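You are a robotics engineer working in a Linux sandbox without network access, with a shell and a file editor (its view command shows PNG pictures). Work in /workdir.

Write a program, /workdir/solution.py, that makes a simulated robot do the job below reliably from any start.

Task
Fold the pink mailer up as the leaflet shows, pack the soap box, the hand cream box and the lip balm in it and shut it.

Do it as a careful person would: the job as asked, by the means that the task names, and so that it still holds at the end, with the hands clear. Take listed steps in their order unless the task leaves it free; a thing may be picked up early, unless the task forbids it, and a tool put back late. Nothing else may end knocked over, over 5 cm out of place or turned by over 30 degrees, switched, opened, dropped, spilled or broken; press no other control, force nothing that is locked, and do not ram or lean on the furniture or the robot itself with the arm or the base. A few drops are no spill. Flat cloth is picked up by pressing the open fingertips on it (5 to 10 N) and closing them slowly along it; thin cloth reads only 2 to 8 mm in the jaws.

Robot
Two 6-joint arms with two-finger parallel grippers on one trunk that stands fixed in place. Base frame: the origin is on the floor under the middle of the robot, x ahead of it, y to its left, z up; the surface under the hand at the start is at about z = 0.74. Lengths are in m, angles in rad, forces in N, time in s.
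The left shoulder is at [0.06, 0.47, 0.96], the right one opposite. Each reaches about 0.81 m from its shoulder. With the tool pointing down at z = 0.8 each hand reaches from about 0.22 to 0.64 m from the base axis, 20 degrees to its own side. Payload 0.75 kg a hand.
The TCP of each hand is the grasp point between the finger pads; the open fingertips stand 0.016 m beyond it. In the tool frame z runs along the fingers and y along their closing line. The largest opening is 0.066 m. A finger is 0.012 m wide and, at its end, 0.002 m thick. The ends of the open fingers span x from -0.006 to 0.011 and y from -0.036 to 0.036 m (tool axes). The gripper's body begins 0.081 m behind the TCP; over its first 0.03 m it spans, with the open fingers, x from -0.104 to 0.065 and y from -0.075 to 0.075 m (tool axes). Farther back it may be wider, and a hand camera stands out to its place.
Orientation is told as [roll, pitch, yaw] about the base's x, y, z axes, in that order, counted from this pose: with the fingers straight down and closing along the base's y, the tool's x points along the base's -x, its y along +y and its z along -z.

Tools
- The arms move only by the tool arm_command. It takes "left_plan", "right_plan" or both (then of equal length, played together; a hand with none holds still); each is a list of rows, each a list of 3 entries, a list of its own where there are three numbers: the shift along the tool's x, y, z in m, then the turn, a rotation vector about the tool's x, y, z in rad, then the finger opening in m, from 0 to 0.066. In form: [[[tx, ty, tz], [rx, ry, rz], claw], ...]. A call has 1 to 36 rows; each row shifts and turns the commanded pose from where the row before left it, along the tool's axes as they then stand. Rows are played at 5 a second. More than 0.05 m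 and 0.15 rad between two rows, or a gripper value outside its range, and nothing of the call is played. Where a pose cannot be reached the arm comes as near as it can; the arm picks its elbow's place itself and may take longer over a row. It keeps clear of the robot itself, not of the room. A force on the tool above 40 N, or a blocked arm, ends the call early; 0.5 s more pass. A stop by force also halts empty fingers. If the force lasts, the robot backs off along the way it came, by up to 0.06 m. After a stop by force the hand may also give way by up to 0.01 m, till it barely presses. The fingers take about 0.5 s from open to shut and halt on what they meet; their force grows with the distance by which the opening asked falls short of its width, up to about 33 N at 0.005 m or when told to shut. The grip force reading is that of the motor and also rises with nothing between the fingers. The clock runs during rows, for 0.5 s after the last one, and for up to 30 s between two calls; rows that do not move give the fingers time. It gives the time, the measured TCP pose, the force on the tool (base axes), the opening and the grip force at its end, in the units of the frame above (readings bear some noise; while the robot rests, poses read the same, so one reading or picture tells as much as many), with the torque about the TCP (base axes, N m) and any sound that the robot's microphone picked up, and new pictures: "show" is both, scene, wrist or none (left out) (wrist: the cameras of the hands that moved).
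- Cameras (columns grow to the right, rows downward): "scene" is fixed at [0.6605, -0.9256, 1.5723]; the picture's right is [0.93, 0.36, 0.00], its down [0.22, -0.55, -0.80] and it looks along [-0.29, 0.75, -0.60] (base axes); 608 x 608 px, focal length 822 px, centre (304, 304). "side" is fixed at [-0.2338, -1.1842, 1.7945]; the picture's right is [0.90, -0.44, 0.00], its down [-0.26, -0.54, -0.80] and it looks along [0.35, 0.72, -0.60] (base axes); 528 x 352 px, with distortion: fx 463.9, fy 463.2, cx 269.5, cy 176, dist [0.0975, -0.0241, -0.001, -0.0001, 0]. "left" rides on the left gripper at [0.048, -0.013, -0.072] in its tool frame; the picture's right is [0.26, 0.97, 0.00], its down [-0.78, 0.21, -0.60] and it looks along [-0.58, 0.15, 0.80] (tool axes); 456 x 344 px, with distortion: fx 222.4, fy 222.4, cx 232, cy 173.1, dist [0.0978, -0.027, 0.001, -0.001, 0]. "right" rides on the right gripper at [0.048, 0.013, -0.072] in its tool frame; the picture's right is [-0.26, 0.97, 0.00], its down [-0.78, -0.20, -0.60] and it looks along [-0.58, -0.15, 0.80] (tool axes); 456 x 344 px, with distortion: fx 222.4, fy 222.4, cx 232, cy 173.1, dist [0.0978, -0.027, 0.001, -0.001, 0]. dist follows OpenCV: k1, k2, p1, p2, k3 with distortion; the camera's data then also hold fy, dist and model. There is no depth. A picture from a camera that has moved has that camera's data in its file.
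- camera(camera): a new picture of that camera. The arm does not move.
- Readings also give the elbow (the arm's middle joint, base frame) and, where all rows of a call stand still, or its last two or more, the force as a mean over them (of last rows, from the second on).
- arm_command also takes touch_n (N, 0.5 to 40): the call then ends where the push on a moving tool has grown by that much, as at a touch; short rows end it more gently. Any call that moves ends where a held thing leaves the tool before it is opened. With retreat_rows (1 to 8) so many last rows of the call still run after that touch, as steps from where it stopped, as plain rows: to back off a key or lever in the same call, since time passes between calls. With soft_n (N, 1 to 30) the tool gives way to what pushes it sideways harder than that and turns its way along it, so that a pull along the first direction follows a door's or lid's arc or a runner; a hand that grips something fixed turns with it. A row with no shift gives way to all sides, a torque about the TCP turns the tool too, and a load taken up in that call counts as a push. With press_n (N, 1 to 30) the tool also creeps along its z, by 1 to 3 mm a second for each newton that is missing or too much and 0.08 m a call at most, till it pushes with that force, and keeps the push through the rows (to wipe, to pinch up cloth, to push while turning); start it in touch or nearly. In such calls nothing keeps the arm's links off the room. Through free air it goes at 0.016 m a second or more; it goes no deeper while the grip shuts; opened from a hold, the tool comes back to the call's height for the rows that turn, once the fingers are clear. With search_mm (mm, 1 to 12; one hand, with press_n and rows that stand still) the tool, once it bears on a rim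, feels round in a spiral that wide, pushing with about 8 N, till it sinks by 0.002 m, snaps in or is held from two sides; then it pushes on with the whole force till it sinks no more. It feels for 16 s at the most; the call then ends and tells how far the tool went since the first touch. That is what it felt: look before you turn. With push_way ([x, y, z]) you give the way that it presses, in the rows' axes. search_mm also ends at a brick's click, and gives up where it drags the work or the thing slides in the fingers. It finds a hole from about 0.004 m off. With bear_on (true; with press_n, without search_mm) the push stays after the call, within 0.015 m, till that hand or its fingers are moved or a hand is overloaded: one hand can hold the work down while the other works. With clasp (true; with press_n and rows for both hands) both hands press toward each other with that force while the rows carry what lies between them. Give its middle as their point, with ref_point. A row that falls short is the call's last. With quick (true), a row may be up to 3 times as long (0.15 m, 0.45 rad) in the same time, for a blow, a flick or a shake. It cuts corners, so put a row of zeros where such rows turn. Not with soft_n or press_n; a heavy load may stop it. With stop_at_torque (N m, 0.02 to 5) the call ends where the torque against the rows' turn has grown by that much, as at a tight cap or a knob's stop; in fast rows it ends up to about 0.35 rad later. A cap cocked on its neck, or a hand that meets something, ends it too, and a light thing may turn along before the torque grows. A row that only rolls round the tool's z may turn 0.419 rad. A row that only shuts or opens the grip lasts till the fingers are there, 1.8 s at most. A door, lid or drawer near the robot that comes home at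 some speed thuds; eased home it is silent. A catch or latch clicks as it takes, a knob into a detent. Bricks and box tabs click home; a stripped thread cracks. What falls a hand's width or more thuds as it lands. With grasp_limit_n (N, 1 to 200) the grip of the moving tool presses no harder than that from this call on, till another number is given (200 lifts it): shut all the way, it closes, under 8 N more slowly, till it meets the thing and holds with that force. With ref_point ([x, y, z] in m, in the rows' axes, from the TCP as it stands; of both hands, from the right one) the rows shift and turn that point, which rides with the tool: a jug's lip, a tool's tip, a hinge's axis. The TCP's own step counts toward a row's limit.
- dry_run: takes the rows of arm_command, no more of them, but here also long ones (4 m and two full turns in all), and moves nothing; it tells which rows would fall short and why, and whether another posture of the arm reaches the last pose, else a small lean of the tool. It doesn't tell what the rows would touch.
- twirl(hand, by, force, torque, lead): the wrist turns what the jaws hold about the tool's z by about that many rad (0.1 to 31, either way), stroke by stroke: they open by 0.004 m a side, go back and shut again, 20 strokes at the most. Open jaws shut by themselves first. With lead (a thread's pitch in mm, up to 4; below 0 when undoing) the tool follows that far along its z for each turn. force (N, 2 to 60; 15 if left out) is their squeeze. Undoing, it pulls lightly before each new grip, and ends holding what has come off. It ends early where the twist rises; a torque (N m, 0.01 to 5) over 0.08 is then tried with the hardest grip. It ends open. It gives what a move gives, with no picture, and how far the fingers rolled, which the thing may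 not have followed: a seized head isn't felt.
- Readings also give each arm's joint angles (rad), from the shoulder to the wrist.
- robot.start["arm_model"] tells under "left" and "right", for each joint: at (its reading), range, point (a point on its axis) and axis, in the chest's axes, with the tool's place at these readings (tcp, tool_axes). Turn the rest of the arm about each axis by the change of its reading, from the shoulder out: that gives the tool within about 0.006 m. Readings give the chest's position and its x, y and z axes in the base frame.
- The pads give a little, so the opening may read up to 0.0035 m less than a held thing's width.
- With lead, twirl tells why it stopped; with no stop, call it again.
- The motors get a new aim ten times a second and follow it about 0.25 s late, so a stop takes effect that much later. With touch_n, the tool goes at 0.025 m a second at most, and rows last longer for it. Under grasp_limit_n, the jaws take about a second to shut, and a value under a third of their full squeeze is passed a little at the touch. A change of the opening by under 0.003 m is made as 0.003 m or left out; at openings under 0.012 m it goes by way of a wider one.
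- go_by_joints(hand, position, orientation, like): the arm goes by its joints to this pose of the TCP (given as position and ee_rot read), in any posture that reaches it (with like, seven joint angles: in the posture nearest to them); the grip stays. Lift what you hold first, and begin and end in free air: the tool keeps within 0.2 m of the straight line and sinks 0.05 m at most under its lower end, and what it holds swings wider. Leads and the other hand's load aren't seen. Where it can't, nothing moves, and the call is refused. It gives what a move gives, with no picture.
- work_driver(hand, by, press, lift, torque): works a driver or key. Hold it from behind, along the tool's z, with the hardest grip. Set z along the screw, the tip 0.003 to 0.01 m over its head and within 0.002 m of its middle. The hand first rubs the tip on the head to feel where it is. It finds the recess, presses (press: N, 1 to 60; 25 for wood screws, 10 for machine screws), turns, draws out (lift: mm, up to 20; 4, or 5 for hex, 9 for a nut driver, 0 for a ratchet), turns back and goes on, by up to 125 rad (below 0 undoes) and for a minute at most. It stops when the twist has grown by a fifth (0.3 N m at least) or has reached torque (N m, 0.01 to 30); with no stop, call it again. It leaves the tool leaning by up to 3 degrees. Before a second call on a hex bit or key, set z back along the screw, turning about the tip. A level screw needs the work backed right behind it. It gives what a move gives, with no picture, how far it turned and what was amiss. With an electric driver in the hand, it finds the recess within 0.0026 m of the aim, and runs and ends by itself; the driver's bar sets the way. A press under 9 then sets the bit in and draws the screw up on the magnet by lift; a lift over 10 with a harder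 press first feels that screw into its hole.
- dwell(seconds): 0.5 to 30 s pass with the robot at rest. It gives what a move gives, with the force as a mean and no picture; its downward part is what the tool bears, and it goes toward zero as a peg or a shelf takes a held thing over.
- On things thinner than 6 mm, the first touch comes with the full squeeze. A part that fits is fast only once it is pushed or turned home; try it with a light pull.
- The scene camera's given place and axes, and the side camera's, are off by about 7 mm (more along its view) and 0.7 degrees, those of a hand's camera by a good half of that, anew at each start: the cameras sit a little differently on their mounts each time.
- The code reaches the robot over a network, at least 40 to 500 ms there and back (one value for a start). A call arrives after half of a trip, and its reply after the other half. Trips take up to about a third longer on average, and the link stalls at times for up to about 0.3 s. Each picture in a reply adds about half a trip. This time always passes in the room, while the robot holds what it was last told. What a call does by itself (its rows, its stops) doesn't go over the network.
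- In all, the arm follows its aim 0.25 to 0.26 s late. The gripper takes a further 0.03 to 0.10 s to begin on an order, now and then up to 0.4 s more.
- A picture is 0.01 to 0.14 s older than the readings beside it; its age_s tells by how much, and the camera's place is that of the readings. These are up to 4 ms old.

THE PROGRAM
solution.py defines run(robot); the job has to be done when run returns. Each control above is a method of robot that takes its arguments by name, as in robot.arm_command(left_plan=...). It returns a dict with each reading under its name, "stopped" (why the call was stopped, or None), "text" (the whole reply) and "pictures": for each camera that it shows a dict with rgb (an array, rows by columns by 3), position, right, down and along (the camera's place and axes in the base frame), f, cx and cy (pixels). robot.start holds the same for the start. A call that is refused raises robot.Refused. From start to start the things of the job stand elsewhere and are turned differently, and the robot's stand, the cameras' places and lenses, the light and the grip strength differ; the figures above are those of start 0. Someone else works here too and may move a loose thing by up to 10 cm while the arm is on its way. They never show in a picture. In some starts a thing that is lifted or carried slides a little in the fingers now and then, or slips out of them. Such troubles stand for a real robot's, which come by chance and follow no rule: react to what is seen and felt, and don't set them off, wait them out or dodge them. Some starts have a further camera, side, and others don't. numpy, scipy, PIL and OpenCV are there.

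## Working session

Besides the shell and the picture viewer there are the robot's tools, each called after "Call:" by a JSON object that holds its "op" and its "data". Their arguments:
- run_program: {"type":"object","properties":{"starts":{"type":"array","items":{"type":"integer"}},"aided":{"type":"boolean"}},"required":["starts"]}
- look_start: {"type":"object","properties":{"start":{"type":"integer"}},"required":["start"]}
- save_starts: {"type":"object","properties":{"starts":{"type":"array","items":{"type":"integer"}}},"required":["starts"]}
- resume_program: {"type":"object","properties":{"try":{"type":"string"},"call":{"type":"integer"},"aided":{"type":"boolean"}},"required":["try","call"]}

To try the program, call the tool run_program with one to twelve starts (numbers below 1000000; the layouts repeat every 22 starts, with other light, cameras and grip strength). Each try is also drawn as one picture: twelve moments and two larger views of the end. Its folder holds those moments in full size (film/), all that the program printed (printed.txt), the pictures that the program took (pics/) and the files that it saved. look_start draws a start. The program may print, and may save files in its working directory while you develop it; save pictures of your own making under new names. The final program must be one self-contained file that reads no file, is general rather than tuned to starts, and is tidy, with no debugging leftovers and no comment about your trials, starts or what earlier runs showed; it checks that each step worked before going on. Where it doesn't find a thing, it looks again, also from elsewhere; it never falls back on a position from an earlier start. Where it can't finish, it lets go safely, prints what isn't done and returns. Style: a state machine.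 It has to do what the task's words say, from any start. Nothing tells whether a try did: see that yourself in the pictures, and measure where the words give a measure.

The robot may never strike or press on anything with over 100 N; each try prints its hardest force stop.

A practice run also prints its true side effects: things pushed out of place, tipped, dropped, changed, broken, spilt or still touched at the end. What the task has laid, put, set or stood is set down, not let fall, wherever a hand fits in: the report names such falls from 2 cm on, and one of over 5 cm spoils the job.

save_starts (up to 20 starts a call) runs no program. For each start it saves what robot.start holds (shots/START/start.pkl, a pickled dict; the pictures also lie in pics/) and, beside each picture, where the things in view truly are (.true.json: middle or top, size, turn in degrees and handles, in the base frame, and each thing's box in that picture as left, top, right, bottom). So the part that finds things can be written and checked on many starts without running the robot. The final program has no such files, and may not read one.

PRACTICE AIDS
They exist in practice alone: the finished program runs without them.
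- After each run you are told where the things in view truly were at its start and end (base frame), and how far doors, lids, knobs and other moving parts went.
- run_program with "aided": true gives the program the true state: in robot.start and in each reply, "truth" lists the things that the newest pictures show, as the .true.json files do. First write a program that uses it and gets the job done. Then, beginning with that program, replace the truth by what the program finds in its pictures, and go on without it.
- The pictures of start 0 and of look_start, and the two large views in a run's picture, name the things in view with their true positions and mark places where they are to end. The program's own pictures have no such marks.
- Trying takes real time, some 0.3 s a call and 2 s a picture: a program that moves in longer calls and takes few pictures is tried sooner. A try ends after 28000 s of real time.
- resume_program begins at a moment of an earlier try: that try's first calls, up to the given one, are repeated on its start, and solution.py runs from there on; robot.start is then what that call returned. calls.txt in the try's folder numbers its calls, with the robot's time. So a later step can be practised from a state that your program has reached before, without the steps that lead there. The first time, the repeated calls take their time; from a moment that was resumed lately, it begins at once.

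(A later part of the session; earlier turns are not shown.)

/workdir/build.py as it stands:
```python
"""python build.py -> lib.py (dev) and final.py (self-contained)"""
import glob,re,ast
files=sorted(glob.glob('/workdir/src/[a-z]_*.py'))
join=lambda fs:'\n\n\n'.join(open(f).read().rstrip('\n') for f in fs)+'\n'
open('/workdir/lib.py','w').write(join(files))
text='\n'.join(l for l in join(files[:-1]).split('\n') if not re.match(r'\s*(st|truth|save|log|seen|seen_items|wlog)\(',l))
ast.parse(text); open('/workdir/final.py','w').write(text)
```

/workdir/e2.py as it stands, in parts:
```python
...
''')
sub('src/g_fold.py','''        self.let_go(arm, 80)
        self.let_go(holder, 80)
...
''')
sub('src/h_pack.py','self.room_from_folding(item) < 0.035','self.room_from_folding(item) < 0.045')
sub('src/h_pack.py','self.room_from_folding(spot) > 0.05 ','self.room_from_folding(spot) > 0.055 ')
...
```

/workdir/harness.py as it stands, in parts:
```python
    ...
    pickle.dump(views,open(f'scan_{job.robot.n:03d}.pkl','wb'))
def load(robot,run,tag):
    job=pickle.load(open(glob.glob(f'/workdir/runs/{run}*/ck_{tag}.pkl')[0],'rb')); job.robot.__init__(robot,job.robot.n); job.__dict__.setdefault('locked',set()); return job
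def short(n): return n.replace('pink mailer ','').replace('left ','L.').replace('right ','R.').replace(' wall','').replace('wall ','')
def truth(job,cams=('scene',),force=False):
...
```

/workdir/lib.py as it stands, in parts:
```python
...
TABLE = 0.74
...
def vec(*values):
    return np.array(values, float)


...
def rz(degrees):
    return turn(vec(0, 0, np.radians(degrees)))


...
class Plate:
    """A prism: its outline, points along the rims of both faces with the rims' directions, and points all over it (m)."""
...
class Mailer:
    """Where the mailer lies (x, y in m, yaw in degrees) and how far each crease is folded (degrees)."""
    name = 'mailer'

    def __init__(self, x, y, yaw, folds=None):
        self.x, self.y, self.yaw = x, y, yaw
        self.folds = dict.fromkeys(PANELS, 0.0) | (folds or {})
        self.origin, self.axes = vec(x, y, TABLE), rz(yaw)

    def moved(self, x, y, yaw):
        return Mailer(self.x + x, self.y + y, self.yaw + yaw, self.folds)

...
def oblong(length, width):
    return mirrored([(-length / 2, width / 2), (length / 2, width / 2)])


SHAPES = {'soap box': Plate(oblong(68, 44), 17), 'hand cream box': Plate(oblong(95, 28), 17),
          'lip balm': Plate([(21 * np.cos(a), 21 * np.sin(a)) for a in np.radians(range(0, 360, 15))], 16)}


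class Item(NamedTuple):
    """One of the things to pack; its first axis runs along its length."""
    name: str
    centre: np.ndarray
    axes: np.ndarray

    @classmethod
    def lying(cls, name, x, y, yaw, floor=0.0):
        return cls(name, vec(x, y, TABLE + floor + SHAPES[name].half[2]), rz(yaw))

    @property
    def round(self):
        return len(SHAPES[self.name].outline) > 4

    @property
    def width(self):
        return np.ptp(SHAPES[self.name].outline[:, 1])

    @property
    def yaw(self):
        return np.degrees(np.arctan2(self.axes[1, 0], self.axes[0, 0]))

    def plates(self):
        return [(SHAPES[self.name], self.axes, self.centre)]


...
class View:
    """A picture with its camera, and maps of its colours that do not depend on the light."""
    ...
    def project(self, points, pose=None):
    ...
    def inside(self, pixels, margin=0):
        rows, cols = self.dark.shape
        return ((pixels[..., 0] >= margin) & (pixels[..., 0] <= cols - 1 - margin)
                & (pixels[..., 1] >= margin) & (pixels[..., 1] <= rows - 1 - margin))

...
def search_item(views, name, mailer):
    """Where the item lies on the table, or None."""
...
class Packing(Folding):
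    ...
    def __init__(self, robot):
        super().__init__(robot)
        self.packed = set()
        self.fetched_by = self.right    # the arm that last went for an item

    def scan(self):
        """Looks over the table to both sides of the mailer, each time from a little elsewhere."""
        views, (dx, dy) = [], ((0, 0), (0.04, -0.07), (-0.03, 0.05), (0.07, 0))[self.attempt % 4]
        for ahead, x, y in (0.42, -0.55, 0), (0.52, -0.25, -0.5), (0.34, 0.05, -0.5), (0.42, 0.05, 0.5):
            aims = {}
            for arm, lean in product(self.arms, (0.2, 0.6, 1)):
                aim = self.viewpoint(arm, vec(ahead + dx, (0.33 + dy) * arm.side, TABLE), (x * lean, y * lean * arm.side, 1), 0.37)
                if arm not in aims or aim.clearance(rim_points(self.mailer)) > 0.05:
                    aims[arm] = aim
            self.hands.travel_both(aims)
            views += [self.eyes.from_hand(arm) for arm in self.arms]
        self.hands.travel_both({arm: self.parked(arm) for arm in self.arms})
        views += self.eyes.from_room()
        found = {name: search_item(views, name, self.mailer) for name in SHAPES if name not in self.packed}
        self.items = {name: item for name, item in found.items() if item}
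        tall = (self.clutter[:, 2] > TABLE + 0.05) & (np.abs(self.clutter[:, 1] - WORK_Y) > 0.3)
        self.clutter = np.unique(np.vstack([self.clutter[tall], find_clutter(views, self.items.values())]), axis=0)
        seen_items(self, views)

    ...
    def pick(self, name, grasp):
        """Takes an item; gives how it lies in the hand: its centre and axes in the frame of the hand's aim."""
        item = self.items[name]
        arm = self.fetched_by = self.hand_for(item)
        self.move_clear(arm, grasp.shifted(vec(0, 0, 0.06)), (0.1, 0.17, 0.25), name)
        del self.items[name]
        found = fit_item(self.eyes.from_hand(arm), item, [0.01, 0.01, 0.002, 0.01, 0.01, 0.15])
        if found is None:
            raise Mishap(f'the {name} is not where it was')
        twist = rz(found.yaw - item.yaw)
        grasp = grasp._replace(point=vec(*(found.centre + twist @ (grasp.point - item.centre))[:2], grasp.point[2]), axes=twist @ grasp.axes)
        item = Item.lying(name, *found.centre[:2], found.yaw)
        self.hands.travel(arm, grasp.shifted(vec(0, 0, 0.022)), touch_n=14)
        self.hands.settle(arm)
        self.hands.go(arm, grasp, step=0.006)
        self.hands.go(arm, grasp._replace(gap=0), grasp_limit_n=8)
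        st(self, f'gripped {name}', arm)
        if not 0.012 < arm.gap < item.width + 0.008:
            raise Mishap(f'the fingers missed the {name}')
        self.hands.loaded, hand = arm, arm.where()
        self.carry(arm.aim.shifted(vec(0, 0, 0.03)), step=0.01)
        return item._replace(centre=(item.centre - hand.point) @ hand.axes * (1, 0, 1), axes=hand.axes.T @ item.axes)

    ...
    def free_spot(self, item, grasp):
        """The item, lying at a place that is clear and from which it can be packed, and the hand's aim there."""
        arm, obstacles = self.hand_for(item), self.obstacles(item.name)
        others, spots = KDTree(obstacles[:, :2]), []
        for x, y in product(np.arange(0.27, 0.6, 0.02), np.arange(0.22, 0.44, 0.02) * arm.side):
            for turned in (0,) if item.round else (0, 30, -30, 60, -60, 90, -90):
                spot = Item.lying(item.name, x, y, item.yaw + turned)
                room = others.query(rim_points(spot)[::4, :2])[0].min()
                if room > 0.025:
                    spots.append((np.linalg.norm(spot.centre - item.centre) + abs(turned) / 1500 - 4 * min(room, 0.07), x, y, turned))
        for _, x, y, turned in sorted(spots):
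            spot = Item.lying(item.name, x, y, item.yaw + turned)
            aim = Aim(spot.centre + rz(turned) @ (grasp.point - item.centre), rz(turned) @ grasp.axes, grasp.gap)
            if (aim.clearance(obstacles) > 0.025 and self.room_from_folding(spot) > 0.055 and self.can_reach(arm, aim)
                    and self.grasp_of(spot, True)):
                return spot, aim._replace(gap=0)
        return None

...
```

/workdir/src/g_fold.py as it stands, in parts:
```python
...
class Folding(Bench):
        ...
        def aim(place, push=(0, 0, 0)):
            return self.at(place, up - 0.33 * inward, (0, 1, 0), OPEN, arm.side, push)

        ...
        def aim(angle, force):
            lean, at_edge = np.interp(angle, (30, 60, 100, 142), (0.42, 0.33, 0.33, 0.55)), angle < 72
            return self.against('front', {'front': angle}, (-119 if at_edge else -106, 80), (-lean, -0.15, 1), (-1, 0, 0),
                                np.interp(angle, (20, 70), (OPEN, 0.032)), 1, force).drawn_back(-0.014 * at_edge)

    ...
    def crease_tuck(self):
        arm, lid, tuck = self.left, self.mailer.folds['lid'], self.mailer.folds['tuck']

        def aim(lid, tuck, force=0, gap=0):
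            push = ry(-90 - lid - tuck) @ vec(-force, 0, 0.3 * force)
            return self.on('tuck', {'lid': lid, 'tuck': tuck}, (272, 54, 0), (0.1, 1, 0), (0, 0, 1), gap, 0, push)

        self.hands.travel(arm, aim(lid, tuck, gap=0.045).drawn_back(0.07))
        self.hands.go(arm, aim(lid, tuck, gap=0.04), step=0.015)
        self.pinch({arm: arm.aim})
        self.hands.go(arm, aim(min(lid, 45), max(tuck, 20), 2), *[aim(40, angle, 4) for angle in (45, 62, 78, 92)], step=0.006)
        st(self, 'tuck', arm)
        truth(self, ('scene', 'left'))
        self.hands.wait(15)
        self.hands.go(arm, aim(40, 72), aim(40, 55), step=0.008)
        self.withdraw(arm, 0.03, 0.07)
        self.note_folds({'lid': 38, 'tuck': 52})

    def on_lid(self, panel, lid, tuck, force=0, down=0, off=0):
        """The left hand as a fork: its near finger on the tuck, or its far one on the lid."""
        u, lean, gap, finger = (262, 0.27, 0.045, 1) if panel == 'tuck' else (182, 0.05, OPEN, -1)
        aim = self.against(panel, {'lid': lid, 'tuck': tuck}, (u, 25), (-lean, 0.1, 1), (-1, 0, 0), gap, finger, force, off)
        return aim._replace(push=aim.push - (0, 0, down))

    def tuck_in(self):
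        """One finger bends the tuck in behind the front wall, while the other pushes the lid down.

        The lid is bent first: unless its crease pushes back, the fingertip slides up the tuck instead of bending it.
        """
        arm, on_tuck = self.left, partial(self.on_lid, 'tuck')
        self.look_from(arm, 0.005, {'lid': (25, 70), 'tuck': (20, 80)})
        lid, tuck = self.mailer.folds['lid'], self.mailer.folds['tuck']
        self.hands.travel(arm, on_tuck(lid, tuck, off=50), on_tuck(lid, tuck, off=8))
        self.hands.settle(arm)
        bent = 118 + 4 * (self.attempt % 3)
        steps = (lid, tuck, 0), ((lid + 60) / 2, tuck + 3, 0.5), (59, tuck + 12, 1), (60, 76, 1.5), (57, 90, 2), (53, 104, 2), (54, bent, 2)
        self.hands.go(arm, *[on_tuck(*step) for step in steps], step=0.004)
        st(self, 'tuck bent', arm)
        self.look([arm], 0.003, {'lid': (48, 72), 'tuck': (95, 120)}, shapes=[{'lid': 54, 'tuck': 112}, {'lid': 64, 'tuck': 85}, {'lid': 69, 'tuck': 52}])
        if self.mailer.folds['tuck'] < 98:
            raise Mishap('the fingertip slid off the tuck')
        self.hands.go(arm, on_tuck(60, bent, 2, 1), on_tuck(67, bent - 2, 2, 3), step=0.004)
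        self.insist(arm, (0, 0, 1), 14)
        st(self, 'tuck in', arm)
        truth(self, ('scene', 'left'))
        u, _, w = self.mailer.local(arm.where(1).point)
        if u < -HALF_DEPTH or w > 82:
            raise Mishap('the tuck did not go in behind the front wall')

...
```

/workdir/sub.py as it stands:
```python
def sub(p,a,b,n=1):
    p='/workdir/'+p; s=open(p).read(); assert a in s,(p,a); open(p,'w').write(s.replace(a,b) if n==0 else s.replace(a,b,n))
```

```bash
cd /workdir && cat > e1.py <<'EOF'
import sys; sys.path.insert(0,'/workdir')
from sub import sub
g='src/g_fold.py'
sub(g,"steps = (lid, tuck, 0), ((lid + 60) / 2, tuck + 3, 0.5), (59, tuck + 12, 1), (60, 76, 1.5), (57, 90, 2), (53, 104, 2), (54, bent, 2)",
      "steps = (lid, tuck, 0), ((lid + 52) / 2, tuck + 6, 0.5), (51, 72, 1.5), (53, 86, 2), (54, 100, 2), (54, bent, 2)")
sub(g,"The lid is bent first: unless its crease pushes back, the fingertip slides up the tuck instead of bending it.",
      "The lid is kept on its way down: unless it pushes back, the fingertip slides up the tuck instead of bending it.")
sub(g,"aim(40, 72), aim(40, 55)","aim(38, 74), aim(35, 57)")
sub(g,"(272, 54, 0)","(272, 58, 0)")
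sub(g,"(45, 62, 78, 92)","(45, 62, 80, 96)")
sub(g,"(262, 0.27, 0.045, 1)","(264, 0.27, 0.047, 1)")
EOF
python e1.py && python build.py && sed -i '/if j.attempt==0/d' solution.py; ./lv.sh 086 107 500 2000 150 | grep -vE "land|borne" | tail -42
```

```text
== 536 press the walls home (0) t=950
 #540 SEEN 0.403 0.026 -0 share 0.93 n 837 err -1 -1 1|
 #550 SEEN 0.405 0.033 0 share 0.87 n 747 err 1 6 1| R.top 90/83 R.inner 90/97
#555 top pressed r tip [2.3 -94.1 68.3] lag [-0.3 1.4 1.2] F [0.9 1.8 19.2] gap 0.0
#557 top pressed l tip [-0.5 87. 64.7] lag [0.5 -1.4 1.8] F [0.5 -0.6 21. ] gap 0.0
 #565 SEEN 0.404 0.029 -0 share 0.89 n 1287 err -0 1 -0| R.outer 87/90
== 565 pack the soap box (0) t=992
#572 gripped soap box r tip [-70.6 -336.7 2.4] lag [1.9 -0. 2.1] F [-0.6 0.3 0.7] gap 43.5
 #579 SEEN 0.404 0.029 -0 share 0.88 n 753 err -0 1 -0|
#582 set down r tip [7.4 -37. 6.5] lag [-1.2 0.7 -1. ] F [-4.8 -4.1 11.2] gap 43.5
 #590 SEEN 0.405 0.029 0 share 0.90 n 1280 err -0 0 0| L.wing 15/13 R.wing 2/0
 in box soap box 1.0
== 590 pack the hand cream box (0) t=1032
#595 gripped hand cream box r tip [225.5 -329.5 3. ] lag [-1.5 -1.1 1.5] F [0.3 1.3 0.5] gap 27.4
 #597 STOP stopped in row 28 (right hand): the held thing left the tool; the commanded pose is now th [-1.7, 1.7, -0.2] [-1.3, -1.5, 0.1]
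MISHAP an item slipped out of the fingers
 #606 SEEN 0.404 0.029 0 share 0.88 n 1284 err -1 0 0| L.wing 14/13
 in box hand cream box 0.15
== 606 pack the hand cream box (1) t=1074
 items {'hand': [340.0, -235.0, [2.0, 3.0]], 'lip ': [445.0, 352.0, [-1.0, -2.0]]} 1409
#628 gripped hand cream box r tip [-67.7 -265.1 2.8] lag [0.3 1. 1.7] F [-1.1 -1.2 2.6] gap 27.2
 #634 SEEN 0.404 0.029 0 share 0.94 n 834 err -1 -0 0|
#644 set down r tip [4.4 -6.5 6.3] lag [0.2 -2.9 -1.3] F [-1.5 1.4 3.9] gap 27.0
 #652 SEEN 0.405 0.025 1 share 0.92 n 1364 err -1 1 1| R.wing 1/0
 in box hand cream box 1.0
== 652 pack the lip balm (0) t=1148
#658 gripped lip balm l tip [43.9 329.7 2. ] lag [2.7 -1.9 2.4] F [-0.5 0.6 0.3] gap 41.1
 #660 STOP stopped in row 17 (left hand): the held thing left the tool; the commanded pose is now the [-0.2, 1.0, -0.5] [0.3, -0.7, -1.5]
MISHAP an item slipped out of the fingers
 #671 SEEN 0.405 0.025 1 share 0.88 n 1292 err -1 1 1| L.wing 15/13 R.wing 2/0
 in box lip balm 0.0
== 671 pack the lip balm (1) t=1194
 items {} 862
 #700 SEEN 0.407 -0.053 2 share 0.91 n 1431 err -2 0 1|
 items {} 711
MISHAP the lip balm is not in sight
 #724 SEEN 0.408 -0.053 2 share 0.90 n 1342 err -1 -0 1| R.wing 3/0
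 in box lip balm 0.05
== 724 pack the lip balm (2) t=1286
HALT
 #725 T: ([0.409, -0.053, 0.741], 1, 0) L.lid wing 13, R.top 89, L.top 93, lid -8, R.outer 90, L.outer 90, R.inner 90, L.inner 86, front 89
```

Call:
{"op": "resume_program", "data": {"try": "086_start103", "call": 646, "aided": true}}

```text
start 103: the program ran to its end; ended at 1471 s after 70 calls; force stops 0; side effects: none; picture: runs/090_start103/film.png
truly, at the start (base frame, m): pink mailer middle [0.332, 0.022, 0.741], turned -100.0 degrees; soap box middle [0.489, -0.23, 0.748], turned -61.0 degrees; pink mailer inside top [0.336, 0.021, 0.743], turned -100.0 degrees; hand cream box middle [0.32, -0.329, 0.748], turned 170.0 degrees; lip balm middle [0.343, 0.357, 0.748], turned -38.0 degrees; pink mailer right inner wall middle [0.297, -0.174, 0.741], turned to 0.0 degrees (shut 90.0, open 0.0); pink mailer right back ear middle [0.396, -0.112, 0.741], turned to 0.0 degrees (shut 90.0, open 0.0); pink mailer right wall top middle [0.303, -0.141, 0.741], turned to 0.0 degrees (shut 90.0, open 0.0); pink mailer right outer wall middle [0.309, -0.106, 0.741], turned to -0.0 degrees (shut 90.0, open 0.0); caddy handle middle [0.325, -0.405, 0.812], turned 180.0 degrees; pink mailer right lid wing middle [0.485, -0.118, 0.741], turned to 0.0 degrees (shut 90.0, open 0.0); pink mailer right front ear middle [0.226, -0.081, 0.741], turned to -0.0 degrees (shut 90.0, open 0.0); pink mailer back wall middle [0.419, 0.006, 0.741], turned to -0.0 degrees (shut 90.0, open 0.0); pink mailer front wall middle [0.246, 0.037, 0.741], turned to 0.0 degrees (shut 90.0, open 0.0); pink mailer lid middle [0.504, -0.01, 0.741], turned to -0.0 degrees (shut 90.0, open 0.0); pink mailer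 left front ear middle [0.269, 0.155, 0.741], turned to -0.0 degrees (shut 90.0, open 0.0)
truly, at the end (base frame, m): caddy handle middle [0.325, -0.405, 0.812], turned 180.0 degrees; pink mailer left wall top middle [0.408, 0.114, 0.805], turned to 86.6 degrees (shut 90.0, open 0.0); orange bottle middle [0.405, -0.465, 0.782], turned -90.0 degrees; purple cap middle [0.295, -0.485, 0.754], turned 180.0 degrees; pink mailer left outer wall middle [0.408, 0.117, 0.773], turned to 89.6 degrees (shut 90.0, open 0.0); pink mailer right wall top middle [0.404, -0.076, 0.804], turned to 94.8 degrees (shut 90.0, open 0.0); pink mailer left inner wall middle [0.408, 0.11, 0.774], turned to 92.7 degrees (shut 90.0, open 0.0); pink mailer right outer wall middle [0.404, -0.08, 0.773], turned to 89.6 degrees (shut 90.0, open 0.0); pink mailer right lid wing middle [0.405, -0.069, 0.779], turned to 88.2 degrees (shut 90.0, open 0.0); pink mailer right inner wall middle [0.404, -0.073, 0.773], turned to 85.3 degrees (shut 90.0, open 0.0); purple bottle middle [0.405, -0.54, 0.782], turned -90.0 degrees; green cap middle [0.295, -0.555, 0.754], turned 180.0 degrees; pink mailer lid middle [0.406, 0.019, 0.802], turned to 91.3 degrees (shut 90.0, open 0.0); pink mailer front wall middle [0.349, 0.02, 0.773], turned to 89.3 degrees (shut 90.0, open 0.0); pink mailer back wall middle [0.462, 0.018, 0.773], turned to 91.1 degrees (shut 90.0, open 0.0); green bottle middle [0.405, -0.615, 0.782], turned -90.0 degrees
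truly, parts that move: pink mailer right inner wall turns from 90 (shut) to 0 (open) degrees: 0 at the start, 0 to 85.5 on the way, 85.3 at the end; pink mailer right back ear turns from 90 (shut) to 0 (open) degrees: 0 at the start, 0 to 0 on the way, 0 at the end; pink mailer right wall top turns from 90 (shut) to 0 (open) degrees: 0 at the start, 0 to 95 on the way, 94.8 at the end; pink mailer right outer wall turns from 90 (shut) to 0 (open) degrees: -0 at the start, -0 to 89.8 on the way, 89.6 at the end; pink mailer right lid wing turns from 90 (shut) to 0 (open) degrees: 0 at the start, 0 to 88.2 on the way, 88.2 at the end; pink mailer right front ear turns from 90 (shut) to 0 (open) degrees: -0 at the start, -0 to 89.5 on the way, 89.5 at the end; pink mailer back wall turns from 90 (shut) to 0 (open) degrees: -0 at the start, -0 to 91.2 on the way, 91.1 at the end; pink mailer front wall turns from 90 (shut) to 0 (open) degrees: 0 at the start, 0 to 89.5 on the way, 89.3 at the end
```

```bash
cd /workdir && grep -vE "land|borne" runs/090_start103/log.txt | sed 's/  */ /g' | cut -c1-130
```

```text
== 646 shut the lid (0) t=1314
 #650 SEEN 0.403 0.022 1 share 0.96 n 671 err -1 0 1|
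 #659 SEEN 0.403 0.020 1 share 0.89 n 780 err 0 -1 -0| lid 35/33
#662 pinched l tip [-28.1 55.6 190.4] lag [-0.6 2.4 -0. ] F [-1.3 2. 0.9] gap 2.0
#663 tuck l tip [-33.1 59.1 131.3] lag [ -8.5 -1.2 -11.4] F [-5.5 4. 7.1] gap 3.5
 #671 SEEN 0.406 0.018 -1 share 0.95 n 803 err -0 -1 -0| lid 39/37 tuck 49/52
 step 0 [36.5, 58.4] [-47.4 24.7 155. ] [0. 0.1 1. ]
 step 1 [41.6, 63.7] [-53.6 25.3 141.4] [ 0.9 -1.5 1.7]
 step 2 [48.6, 77.6] [-57.5 25.3 118. ] [-0.8 1. 3.5]
 step 3 [51.1, 92.2] [-53.1 25.2 107.8] [-2. -1.2 4.4]
 step 4 [51.7, 102.6] [-46.9 23.6 103.7] [-4.4 2.4 2.3]
 step 5 [51.7, 116.2] [-38.2 22.5 99.7] [-5.8 3.2 2.7]
#693 tuck bent l tip [-38.2 22.5 99.7] lag [ 1.8 2.5 -3.5] F [-5.8 3.2 2.7] gap 46.0
 #696 SEEN 0.406 0.019 -1 share 1.05 n 604 err -0 0 -0| lid 55/52 tuck 117/116
#697 tuck in l tip [-43.9 22.8 76.8] lag [ 1. 2.3 -2.9] F [-4.1 1. 8.9] gap 47.2
#699 lid l tip [-2. 29.3 65. ] lag [-1. 0.3 -0.4] F [-0.8 0.6 21.8] gap 65.5
 #709 SEEN 0.406 0.020 -1 share 0.86 n 1156 err -0 1 0| lid 103/91 tuck 90/88
 #713 SEEN 0.406 0.018 -1 share 0.86 n 928 lid 103/91
END done
 #716 T: None L.top 87, L.outer 90, R.top 95, L.inner 93, R.outer 90, R.lid wing 88, R.inner 85, lid 91, front 89, tuck flap 88, b
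```

```bash
cd /workdir && sed -n '/^MARKS\|^def colours\|^def fit_item\|^def search_item/,$p' src/c_vision.py | head -150; cat t34.py; ls runs/086_start107/scan*
```

```text
def search_item(views, name, mailer):
    """Where the item lies on the table, or None."""
    disc = Item.lying(name, 0, 0, 0).round
    for guess in islice(search_table(views, partial(Item.lying, name), [0] if disc else range(0, 180, 6), 0.0025,
                                     mailer.plates() if disc or mailer.folds['back'] > 30 else ()), 4):
        if sum(fit_item(view, guess, [0.006, 0.006, 0.001, 0.01, 0.01, 0.1]) is not None for view in views) >= 2:
            return guess
    return None


def fit_item(view, item, sigmas):
    """Moves and turns an item (by about sigmas, in m and rad along its axes) till it meets the picture; None if it does not."""
    def state_of(p):
        return item._replace(centre=item.centre + item.axes @ p[:3], axes=item.axes @ turn(p[3:] * (1, 1, not item.round))), [view.pose]

    fit = refine([view], state_of, sigmas, (20, 14, 10, 6, 4, 3))
    log('   fit', f'{fit.share:.2f}/{fit.agree}', fit.values * [1e3, 1e3, 1e3, 57, 57, 57])
    return state_of(fit.values)[0] if fit.share > 0.55 and fit.agree > 12 else None


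def find_clutter(views, items):
    """Points in the other things that stand on the table: columns under places through which no view sees the table."""
    x, y, z = np.meshgrid(np.arange(0.2, 0.62, 0.007), np.arange(-0.6, 0.6, 0.007), TABLE + np.arange(0.025, 0.16, 0.008), indexing='ij')
    grid = np.stack([x, y, z], -1).reshape(len(x), -1, 3)
    free, witnesses = np.zeros(grid.shape[:2], bool), np.zeros(grid.shape[:2])
    for view in views:
        pixels = view.project(grid)
        known = np.zeros_like(view.bare)
        for item in items:
            known |= (cv2.dilate(view.silhouette(item.plates()), np.ones((7, 7))) > 0) & (view.bright > 0.45)
        free |= view.inside(pixels) & (sample(cv2.erode(np.uint8(view.bare | known), np.ones((5, 5))), pixels) > 0.5)
        witnesses += view.inside(pixels) & (sample(~(view.bare | view.surroundings | known), pixels) > 0.5)
    lumps, _ = ndimage.label((~free & (witnesses >= 2)).reshape(x.shape), np.ones((3, 3, 3)))
    filled = (lumps > 0) & (np.bincount(lumps.ravel())[lumps] >= 5)
    return grid.reshape(*x.shape, 3)[np.logical_or.accumulate(filled[..., ::-1], axis=2)[..., ::-1]]
import pickle,json,glob,re,numpy as np,lib,harness,sys
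from lib import *
from multiprocessing import Pool
def one(f):
    d=f.rsplit('/',1)[0]; n=int(f[-7:-4]); k=sorted(glob.glob(d+'/scan_*')).index(f)
    old=[l for l in open(d+'/log.txt') if l.startswith('  items')][k]; old=eval(old[7:old.rindex('}')+1]).get('lip ')
    ck=max(c for c in [int(re.search(r'ck_(\d+)',g)[1]) for g in glob.glob(d+'/ck_*')] if c<n)
    j=pickle.load(open(f'{d}/ck_{ck}.pkl','rb'))
    it=search_item(pickle.load(open(f,'rb')),'lip balm',j.mailer)
    return f"{f[5:-4].replace('_start',':').replace('/scan_',':')} "+str((it.centre[:2]*1e3-old[:2]).round().astype(int).tolist() if it and old else (it and it.centre.round(2),old))
if __name__=='__main__':
    with Pool(2) as p: print('; '.join(p.map(one,sorted(glob.glob(f'runs/{sys.argv[1]}_*/scan_*.pkl')))))
runs/086_start107/scan_040.pkl
runs/086_start107/scan_622.pkl
runs/086_start107/scan_687.pkl
runs/086_start107/scan_716.pkl
```

```bash
cd /workdir && sed -n '1,/^def search_item/p' src/c_vision.py | sed -n '1,135p'; sed -n '/^def search_table/,/^def search_blank/p' src/c_vision.py; cat > t36.py <<'EOF'
import pickle,numpy as np,lib,harness,cv2
from lib import *
V=pickle.load(open('runs/086_start107/scan_716.pkl','rb')); it=Item.lying('lip balm',.433,.174,0); ims=[]
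for v in V:
    p=v.project(it.centre[None])[0]; im=np.ascontiguousarray(v.rgb[:,:,::-1]); cv2.circle(im,tuple(int(x) for x in p),22,(0,255,0),1); ims.append(cv2.resize(im,(380,287)))
ims+=[0*ims[0]]*(10-len(ims))
cv2.imwrite('v/a.png',np.vstack([np.hstack(ims[0::2]),np.hstack(ims[1::2])]))
EOF
python t36.py
```

```text
# ---------------------------------------------------------------- pictures

class View:
    """A picture with its camera, and maps of its colours that do not depend on the light."""

    def __init__(self, picture):
        self.rgb = np.asarray(picture['rgb'])
        axes = np.array([picture['right'], picture['down'], picture['along']], float).T
        self.given = self.pose = np.array(picture['position'], float), Rotation.from_matrix(axes).as_matrix()
        self.focal = vec(picture['f'], picture.get('fy', picture['f']))
        self.centre = vec(picture['cx'], picture['cy'])
        self.dist = np.array(picture.get('dist', np.zeros(5)), float)
        smooth = cv2.GaussianBlur(self.rgb.astype(np.float32), (0, 0), 0.7)
        logs = np.log(smooth + 6)
        self.bright = smooth.max(axis=2) / np.percentile(smooth.max(axis=2), 90)
        magenta = logs[..., 0] + logs[..., 2] - 2 * logs[..., 1]
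        warm = logs[..., 0] - logs[..., 2]
        grey = (self.bright > 0.55) & (np.abs(magenta) < 0.2) & (np.abs(warm) < 0.4)
        if grey.sum() > 500:
            magenta, warm = magenta - np.median(magenta[grey]), warm - np.median(warm[grey])
        self.dark = (self.bright < 0.3) & ((magenta < 0.45) | (self.bright < 0.12))
        pink = (magenta > 0.2) & (magenta < 0.55) & (warm > 0.05) & (warm < 0.35)
        self.bare = (self.bright > 0.45) & (pink | (np.abs(magenta) < 0.12) & (np.abs(warm) < 0.15))
        solid = cv2.morphologyEx(np.uint8(~self.bare), cv2.MORPH_OPEN, np.ones((3, 3)))
        regions = cv2.connectedComponents(np.pad(solid, 1, constant_values=1))[1]
        self.surroundings = cv2.dilate(np.uint8(regions == regions[0, 0]), np.ones((3, 3)))[1:-1, 1:-1] > 0
        self.marks = {'soap box': magenta < -0.2, 'hand cream box': warm - np.abs(magenta) / 2 > 0.35,
                      'lip balm': (magenta > 0.45) & (magenta - warm > 0.4)}
        self.tints = {name: np.clip(tint, 0, 1) for name, tint in (
            ('mailer', magenta / 0.38), ('soap box', -magenta / 0.36),
            ('hand cream box', (warm - np.abs(magenta) / 2) / 0.55), ('lip balm', (magenta + 3 * np.minimum(warm, 0)) / 0.3))}

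    def project(self, points, pose=None):
        position, axes = pose or self.pose
        q = (points - position) @ axes
        depth = np.maximum(q[..., 2], 1e-3)
        x, y = q[..., 0] / depth, q[..., 1] / depth
        k1, k2, p1, p2, k3 = self.dist
        r2 = np.minimum(x * x + y * y, 2.5)
        gain = 1 + r2 * (k1 + r2 * (k2 + r2 * k3))
        lens = np.stack([x * gain + (2 * p1 * x * y + p2 * (r2 + 2 * x * x)) * (r2 < 2.5),
                         y * gain + (2 * p2 * x * y + p1 * (r2 + 2 * y * y)) * (r2 < 2.5)], -1)
        return np.clip(lens * self.focal + self.centre, -2e4, 2e4)

    def inside(self, pixels, margin=0):
        rows, cols = self.dark.shape
        return ((pixels[..., 0] >= margin) & (pixels[..., 0] <= cols - 1 - margin)
                & (pixels[..., 1] >= margin) & (pixels[..., 1] <= rows - 1 - margin))

    def normals(self, points, ways, pose):
        """Pixels of points on lines, and the lines' normals in the picture."""
        pixels = self.project(points, pose)
        along = self.project(points + 0.001 * ways, pose) - pixels
        return pixels, along[:, ::-1] * [1, -1] / (np.linalg.norm(along, axis=1, keepdims=True) + 1e-9)

    def silhouette(self, plates, pose=None, scale=1):
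        position, axes = pose or self.pose
        mask = np.zeros(np.multiply(self.dark.shape, scale), np.uint8)
        for plate, R, t in plates:
            sides = np.roll(plate.outline, -1, axis=0) - plate.outline
            dense = (plate.outline[:, None] + sides[:, None] * np.linspace(0, 1, 8, endpoint=False)[:, None])
            for layer in np.linspace(-1, 1, 3 + round(plate.half[2] / 0.0006) // 4 * 4):
                points = (dense.reshape(-1, 3) + layer * plate.half) @ R.T + t
                points = points[(points - position) @ axes[:, 2] > 0.01]
                if len(points) > 2:
                    pixels = (self.project(points, pose) + 0.5) * scale - 0.5
                    cv2.fillPoly(mask, [np.round(pixels * 8).astype(np.int32)], 1, shift=3)
        return mask


def sample(image, pixels):
    grid = np.asarray(pixels, np.float32)
    flat = grid.reshape(-1, grid.shape[-2], 2)
    values = cv2.remap(np.asarray(image, np.float32), flat, None, cv2.INTER_LINEAR, borderMode=cv2.BORDER_REPLICATE)
    return values.reshape(grid.shape[:-1])


def nudged(pose, change):
    return pose[0] + change[:3], turn(change[3:6]) @ pose[1]


def find_steps(view, tint, blind, pixels, normals, reach):
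    """Along each normal, the nearest place where the tint falls away. Gives which were found, and their pixels."""
    steps = np.arange(-reach - 4, reach + 4.1)
    line = pixels[:, None] + steps[:, None] * normals[:, None]
    values, hidden = sample(tint, line), (sample(blind, line) > 0.5) | ~view.inside(line)

    def mean(profile, shifts):
        return sum(profile[:, 4 + k:len(steps) - 4 + k] for k in shifts) / len(shifts)

    drop = mean(values, (-3, -2, -1)) - mean(values, (1, 2, 3))
    usable = (mean(hidden * 1.0, (-4, -3, 3, 4)) == 0) & (drop > 0.45)
    score = np.where(usable, drop - 0.3 * np.abs(steps[4:-4]) / max(reach, 6), -1)
    best, rows = score.argmax(1), np.arange(len(pixels))
    window = values[rows[:, None], best[:, None] + np.arange(1, 8)]
    high, low = window[:, :2].mean(1), window[:, -2:].mean(1)
    share = np.clip((window - low[:, None]) / np.maximum(high - low, 0.2)[:, None], 0, 1)
    return score[rows, best] > 0, pixels + (steps[best + 4] + share.sum(1) - 3.5)[:, None] * normals


def robust_step(residuals, p, sigmas, reach):
    """One Gauss-Newton step on residuals in pixels, with Gaussian priors about zero.

    Gives the new parameters, their covariance and the number of residuals that agree with them.
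    """
    r = residuals(p)
    jacobian = np.stack([(residuals(p + step * 0.01) - r) / 0.01 for step in np.diag(sigmas)], 1)
    move = np.zeros(len(p))
    for scale in (reach / 2, reach / 3, reach / 4, reach / 5):
        weights = 0.3 / (1 + ((r + jacobian @ move) / max(scale, 0.8)) ** 2) ** 2 / max(scale, 1)
        normal = jacobian.T @ (jacobian * weights[:, None]) + np.eye(len(p))
        move = -np.linalg.solve(normal, jacobian.T @ (weights * r) + p / sigmas)
    agree = int((np.abs(r + jacobian @ move) < 1.5).sum())
    return p + move * sigmas, np.linalg.inv(normal) * np.outer(sigmas, sigmas), agree


def match_outline(view, thing, pose, reach):
    """Pairs the silhouette of a thing with the picture's edges.

    Gives the indices of the rim points, their outward normals, the pixels found and the number of points in sight.
    """
    plates, points = thing.plates(), rim_points(thing)
    pixels, normals = view.normals(points, np.vstack([plate.ways @ R.T for plate, R, _ in plates]), pose)
    across = pixels[:, None] + vec(-3, -1, 1, 3)[:, None] * normals[:, None]
    cover = sample(view.silhouette(plates, pose, 2), (across + 0.5) * 2 - 0.5) > 0.5
    outward = cover[:, :2].all(1) & ~cover[:, 2:].any(1)
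    inward = cover[:, 2:].all(1) & ~cover[:, :2].any(1)
    normals[inward] *= -1
    index = np.flatnonzero((outward | inward) & view.inside(pixels, 4) & ((points - pose[0]) @ pose[1][:, 2] > 0.02))
    if len(index) == 0:
        return index, normals[index], pixels[index], 0
    found, edges = find_steps(view, view.tints[thing.name], view.dark, pixels[index], normals[index], reach)
    in_sight = int((sample(view.dark, across[index]) < 0.5).all(1).sum())
    return index[found], normals[index][found], edges[found], in_sight

def search_table(views, lying, yaws, cell, hidden=()):
    """Likely places of a flat thing, the best first: where its top covers its colour in the views, with none around.

    lying(x, y, yaw) makes the thing.
    """
    plate, _, centre = lying(0, 0, 0).plates()[0]
    x, y = np.meshgrid(np.arange(0.0, 0.8, cell), np.arange(-0.6, 0.6, cell), indexing='ij')
    grid = np.stack([x, y, np.full_like(x, centre[2] + plate.half[2])], -1)
    votes, voters = np.zeros_like(x), np.zeros_like(x)
    for view in views:
        pixels, tint = view.project(grid), view.tints[lying(0, 0, 0).name]
        blind = view.dark | view.surroundings & (tint < 0.8) | cv2.dilate(view.silhouette(hidden), np.ones((5, 5))).astype(bool)
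        in_sight = view.inside(pixels) * (1 - sample(blind, pixels))
        votes += (2 * sample(tint, pixels) - 1) * in_sight
        voters += in_sight
    reach = int(np.linalg.norm(rim_points(lying(0, 0, 0))[:, :2], axis=1).max() / cell) + 7
    evidence = np.pad(votes / np.maximum(voters, 1), reach).astype(np.float32)
    best, best_yaw = np.full_like(x, -1), np.zeros_like(x)
    for yaw in yaws:
        shape = np.zeros((2 * reach + 1, 2 * reach + 1), np.uint8)
        for plate, R, t in lying(0, 0, yaw).plates():
            cv2.fillPoly(shape, [np.round((plate.outline @ R.T + t)[:, 1::-1] / cell + reach).astype(np.int32)], 1)
        around = cv2.dilate(shape, np.ones((13, 13))) - shape
        inner = cv2.matchTemplate(evidence, (shape / shape.sum()).astype(np.float32), cv2.TM_CCORR)
        outer = cv2.matchTemplate(np.maximum(evidence, 0), (around / around.sum()).astype(np.float32), cv2.TM_CCORR)
        best_yaw[inner - outer > best] = yaw
        best = np.maximum(best, inner - outer)
    best[np.hypot(x - SHOULDER[0], np.abs(y) - SHOULDER[1]) > 0.73] = -1
    while best.max() > 0.1:
        peak = np.unravel_index(best.argmax(), best.shape)
        log('   peak', round(best[peak], 2))
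        yield lying(x[peak], y[peak], best_yaw[peak])
        best[np.hypot(x - x[peak], y - y[peak]) < 0.05] = -1


def search_blank(views):
```

View /workdir/v/a.png

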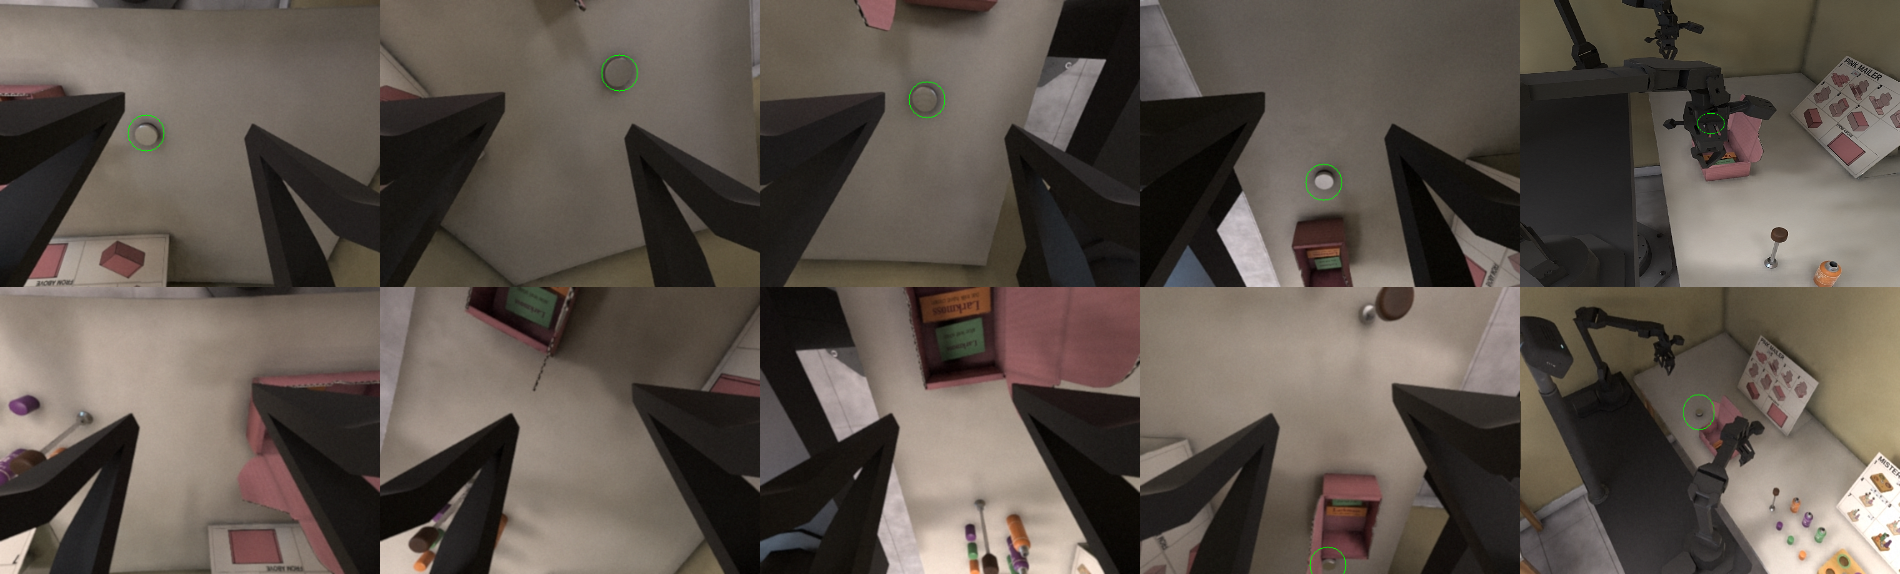

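```bash
cd /workdir && sed -n '/^class Fit/,/^def search_table/p' src/c_vision.py; sed -n '/^def seen_in_box/,/^def search_item/p' src/c_vision.py | head -24; cat > t36.py <<'EOF'
import pickle,numpy as np,lib,harness,cv2
from lib import *
it=Item.lying('lip balm',.433,.174,0); ims=[]
for f in ('scan_716','scan_687','views_700','views_724'):
  V=pickle.load(open(f'runs/086_start107/{f}.pkl','rb')); V=V if f[0]=='s' else V[0]
  for v in V:
    p=v.project(it.centre[None])[0]
    if v.inside(p,5) and not v.dark[int(p[1]),int(p[0])]: ims.append(cv2.resize(cv2.getRectSubPix(v.rgb[:,:,::-1].copy(),(60,60),tuple(map(float,p))),(180,180),interpolation=cv2.INTER_CUBIC))
ims+=[0*ims[0]]*(16-len(ims))
cv2.imwrite('v/a.png',np.vstack([np.hstack(ims[0:8]),np.hstack(ims[8:16])]))
EOF
python t36.py; grep -l "slipped out" runs/08[0-6]*/printed.txt | wc -l; ls -d runs/08[0-6]* | wc -l; grep -h "slipped out" runs/08[0-6]*/printed.txt | sort | uniq -c
```

```text
class Fit(NamedTuple):
    values: np.ndarray
    covariance: np.ndarray
    agree: int      # points of the silhouette that lie on an edge
    share: float    # their share of those in sight


def refine(views, state_of, sigmas, reaches=(24, 16, 10, 6, 4, 3)):
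    """Fits parameters so that a thing's silhouette meets the pictures'.

    state_of(parameters) gives the thing and one camera pose for each view.
    """
    sigmas = np.asarray(sigmas, float)
    fit = Fit(np.zeros(len(sigmas)), np.diag(sigmas ** 2), 0, 0.0)
    for reach in reaches:
        thing, poses = state_of(fit.values)
        matches = [match_outline(view, thing, pose, reach) for view, pose in zip(views, poses)]

        def residuals(p):
            model, cameras = state_of(p)
            points = rim_points(model)
            return np.concatenate([((view.project(points[index], pose) - edges) * normals).sum(1)
                                   for view, pose, (index, normals, edges, _) in zip(views, cameras, matches)])

        if sum(len(match[0]) for match in matches) >= 8:
            values, covariance, agree = robust_step(residuals, fit.values, sigmas, reach)
            fit = Fit(values, covariance, agree, agree / max(sum(match[3] for match in matches), 1))
    return fit


def overlap(views, thing):
    """How well a thing's silhouette covers its colour in the views, and nothing else."""
    return sum(((2 * view.tints[thing.name] - 1) * ~view.dark)[view.silhouette(thing.plates()) > 0].sum() for view in views)


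def fit_mount(views):
    """How a hand camera sits off its given pose (tool frame), from the outline of the fingertips; None if unseen."""
    lines = (((18.6, 8.8, -20), (11.5, -1.4, 11), 14), ((7, 0, 16), (1.2, 0, 16), 6), ((-1.3, 0, 13), (-6.9, 0, -20), 14))
    ways = np.vstack([[-s * unit(np.subtract(b, a) * vec(1, s, 1))] * n for s in (1, -1) for a, b, n in lines])
    finger = np.vstack([np.linspace(a, b, n) for a, b, n in lines]) / 1000

    def outline(view, p):
        play = p[6:].reshape(-1, 2)[views.index(view)]
        points = [(finger + vec(0, view.gap / 2 + shift, 0)) * (1, s, 1) for s, shift in zip((1, -1), play)]
        return view.normals(np.vstack(points), ways, nudged(view.in_tool, p))

    sigmas = np.r_[0.003, 0.003, 0.004, 0.007, 0.007, 0.007, [0.0007] * 2 * len(views)]
    values, agree = np.zeros(len(sigmas)), 0
    for reach in (24, 18, 12, 8, 5, 3):
        lines_seen = [outline(view, values) for view in views]
        steps = [find_steps(view, np.clip((0.6 - view.bright) / 0.45, 0, 1), view.bright < 0, *line, reach)
                 for view, line in zip(views, lines_seen)]

        def residuals(p):
            return np.concatenate([((outline(view, p)[0] - edges) * normals).sum(1)[found]
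                                   for view, (_, normals), (found, edges) in zip(views, lines_seen, steps)])

        values, _, agree = robust_step(residuals, values, sigmas, reach)
    log('   mount', round(agree / len(ways) / len(views), 2), values[:6] * [1e3, 1e3, 1e3, 57, 57, 57], values[6:] * 1e3)
    return values[:6] if agree > 0.4 * len(ways) * len(views) else None


def search_table(views, lying, yaws, cell, hidden=()):
def seen_in_box(views, name, mailer):
    """Whether a view shows a patch of the item's colour inside the box."""
    floor = np.array([[mailer.point(u, v, CARD + 16) for u in range(-52, 53, 2)] for v in range(-86, 87, 2)])
    patches = [cv2.blur(sample(view.marks[name] & (view.bright > 0.15), view.project(floor)), (15, 15)) for view in views if view.arm]
    log('   in box', name, round(np.max(patches), 2))
    return np.max(patches) > 0.25


def search_item(views, name, mailer):
9
48
      1 pack the hand cream box: an item slipped out of the fingers
      3 pack the lip balm: an item slipped out of the fingers
      6 pack the soap box: an item slipped out of the fingers
```

View /workdir/v/a.png

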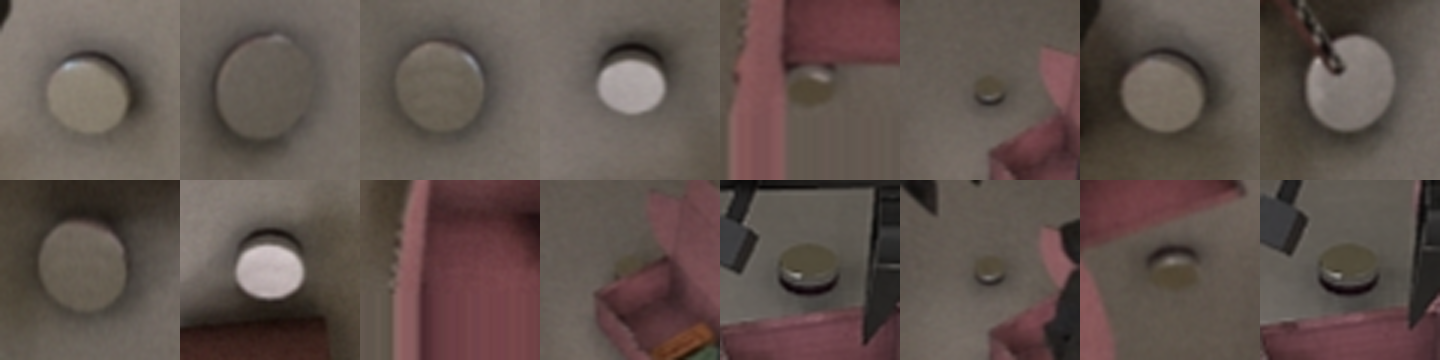

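```bash
cd /workdir && cat > e1.py <<'EOF'
import sys; sys.path.insert(0,'/workdir')
from sub import sub
b,c,h='src/b_model.py','src/c_vision.py','src/h_pack.py'
sub(b,"    name = 'mailer'\n","    colour = 'mailer'\n")
sub(b,"""SHAPES = {'soap box': Plate(oblong(68, 44), 17), 'hand cream box': Plate(oblong(95, 28), 17),
          'lip balm': Plate([(21 * np.cos(a), 21 * np.sin(a)) for a in np.radians(range(0, 360, 15))], 16)}
""","""TIN = [(21 * np.cos(a), 21 * np.sin(a)) for a in np.radians(range(0, 360, 15))]
TIN_BOTTOM = Plate(TIN, 0.5)
SHAPES = {'soap box': Plate(oblong(68, 44), 17), 'hand cream box': Plate(oblong(95, 28), 17), 'lip balm': Plate(TIN, 16)}
""")
sub(b,"""    axes: np.ndarray

    @classmethod
    def lying(cls, name, x, y, yaw, floor=0.0):
        return cls(name, vec(x, y, TABLE + floor + SHAPES[name].half[2]), rz(yaw))
""","""    axes: np.ndarray
    upturned: bool      # the lip balm's tin, after a fall: only its bare bottom shows

    @classmethod
    def lying(cls, name, x, y, yaw, upturned=False):
        return cls(name, vec(x, y, TABLE + SHAPES[name].half[2]), rz(yaw), upturned)

    @property
    def colour(self):
        return 'bare metal' if self.upturned else self.name
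""")
sub(b,"""        return [(SHAPES[self.name], self.axes, self.centre)]
""","""        if self.upturned:
            return [(TIN_BOTTOM, self.axes, self.centre + self.axes @ SHAPES[self.name].half)]
        return [(SHAPES[self.name], self.axes, self.centre)]
""")
s=open(c).read().replace('view.tints[thing.name]','view.tints[thing.colour]').replace('lying(0, 0, 0).name','lying(0, 0, 0).colour'); open(c,'w').write(s)
sub(c,"""        self.marks = {'soap box'""","""        metal = (np.abs(magenta) < 0.17) & (np.abs(warm) < 0.33) & ~self.dark
        sheen = logs[..., 1] - cv2.GaussianBlur(logs[..., 1], (0, 0), 8)
        self.marks = {'soap box'""")
sub(c,"(magenta > 0.45) & (magenta - warm > 0.4)}","(magenta > 0.45) & (magenta - warm > 0.4) | metal & (self.bright > 0.45)}")
sub(c,"('soap box', -magenta / 0.36),\n","('soap box', -magenta / 0.36), ('bare metal', metal * (0.5 + 7 * sheen)),\n")
sub(c,"def search_item(views, name, mailer):","def search_item(views, name, mailer, upturned=False):")
sub(c,"partial(Item.lying, name), [0]","partial(Item.lying, name, upturned=upturned), [0]")
sub(h,"item = Item.lying(name, *found.centre[:2], found.yaw)","item = Item.lying(name, *found.centre[:2], found.yaw, item.upturned)")
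sub(h,"""            spot = Item.lying(item.name, x, y, item.yaw + turned)
            aim =""","""            spot = Item.lying(item.name, x, y, item.yaw + turned, item.upturned)
            aim =""")
sub(h,"""        self.items = {name: item for name, item in found.items() if item}
""","""        if 'lip balm' in self.fetched - self.packed and not found['lip balm']:
            found['lip balm'] = search_item(views, 'lip balm', self.mailer, upturned=True)
        self.items = {name: item for name, item in found.items() if item}
""")
sub(h,"        self.packed = set()\n","        self.fetched, self.packed = set(), set()\n")
sub(h,"        del self.items[name]\n        found = fit_item","        del self.items[name]\n        self.fetched.add(name)\n        found = fit_item")
sub('harness.py',"job.__dict__.setdefault('locked',set());","job.__dict__.setdefault('fetched',set(['lip balm']));")
sub('harness.py',"def load(robot,run,tag):\n","def load(robot,run,tag):\n    import lib; lib.Item.__new__.__defaults__=(False,)\n")
EOF
python e1.py && python build.py && cat > t37.py <<'EOF'
import pickle,glob,re,numpy as np,lib,harness,sys
from lib import *
from multiprocessing import Pool
Item.__new__.__defaults__=(False,)
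def renew(v):
    w=View(dict(rgb=v.rgb,right=v.given[1][:,0],down=v.given[1][:,1],along=v.given[1][:,2],position=v.given[0],f=v.focal[0],fy=v.focal[1],cx=v.centre[0],cy=v.centre[1],dist=v.dist))
    for k in('tints','marks'): setattr(v,k,getattr(w,k))
    return v
def one(f):
    d=f.rsplit('/',1)[0]; n=int(f[-7:-4]); L=[]; lib.log=lambda *a:L.append(str(a[1]))
    k=[g for g in sorted(glob.glob(d+'/views_*')) if int(g[-7:-4])<n]
    m=pickle.load(open(k[-1],'rb'))[1] if k else pickle.load(open(sorted(glob.glob(d+'/ck_2?.pkl')+glob.glob(d+'/ck_4?.pkl'))[-1],'rb')).mailer
    it=search_item([renew(v) for v in pickle.load(open(f,'rb'))],'lip balm',m,True)
    return f"{f[5:-4]} {it and (it.centre[:2]*1e3).round()} "+' '.join(l for l in L if '/' not in l or float(l[:4])>.4)
if __name__=='__main__':
    with Pool(2) as p: print('\n'.join(p.map(one,sorted(glob.glob('runs/086_*/scan_*.pkl')+glob.glob('runs/084_*/scan_[5-9]*.pkl')))))
EOF
python t37.py
```

```text
084_start42/scan_727 None 0.57 0.53 0.52 0.52
084_start44/scan_647 None 0.67 0.62/10 0.6 0.6 0.57
084_start46/scan_720 None 0.67 0.6 0.42/20 0.59 0.54
084_start46/scan_761 None 0.6 0.59 0.57 0.44/21 0.54
084_start50/scan_655 None 0.63 0.63 0.67/32 0.61 0.59
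084_start50/scan_743 None 0.64 0.68/30 0.63 0.61 0.57
084_start57/scan_553 None 0.6 0.6 0.57 0.56
084_start60/scan_704 None 0.64 0.63 0.61 0.61
086_start103/scan_040 None 0.75 0.63 0.62 0.59
086_start106/scan_040 None 0.68 0.63 0.61 0.61
086_start106/scan_649 None 0.62 0.61 0.54 0.42/20 0.51
086_start107/scan_040 None 0.66 0.65 0.58 0.58 0.73/8
086_start107/scan_622 None 0.6 0.59 0.54 0.53
086_start107/scan_687 [435. 172.] 0.63 0.62 1.00/48 0.92/44 1.00/46 1.11/42
086_start107/scan_716 None 0.63 0.6 0.53/8 0.58 0.57 0.73/8
086_start120/scan_040 None 0.68 0.64 0.6 0.57
```

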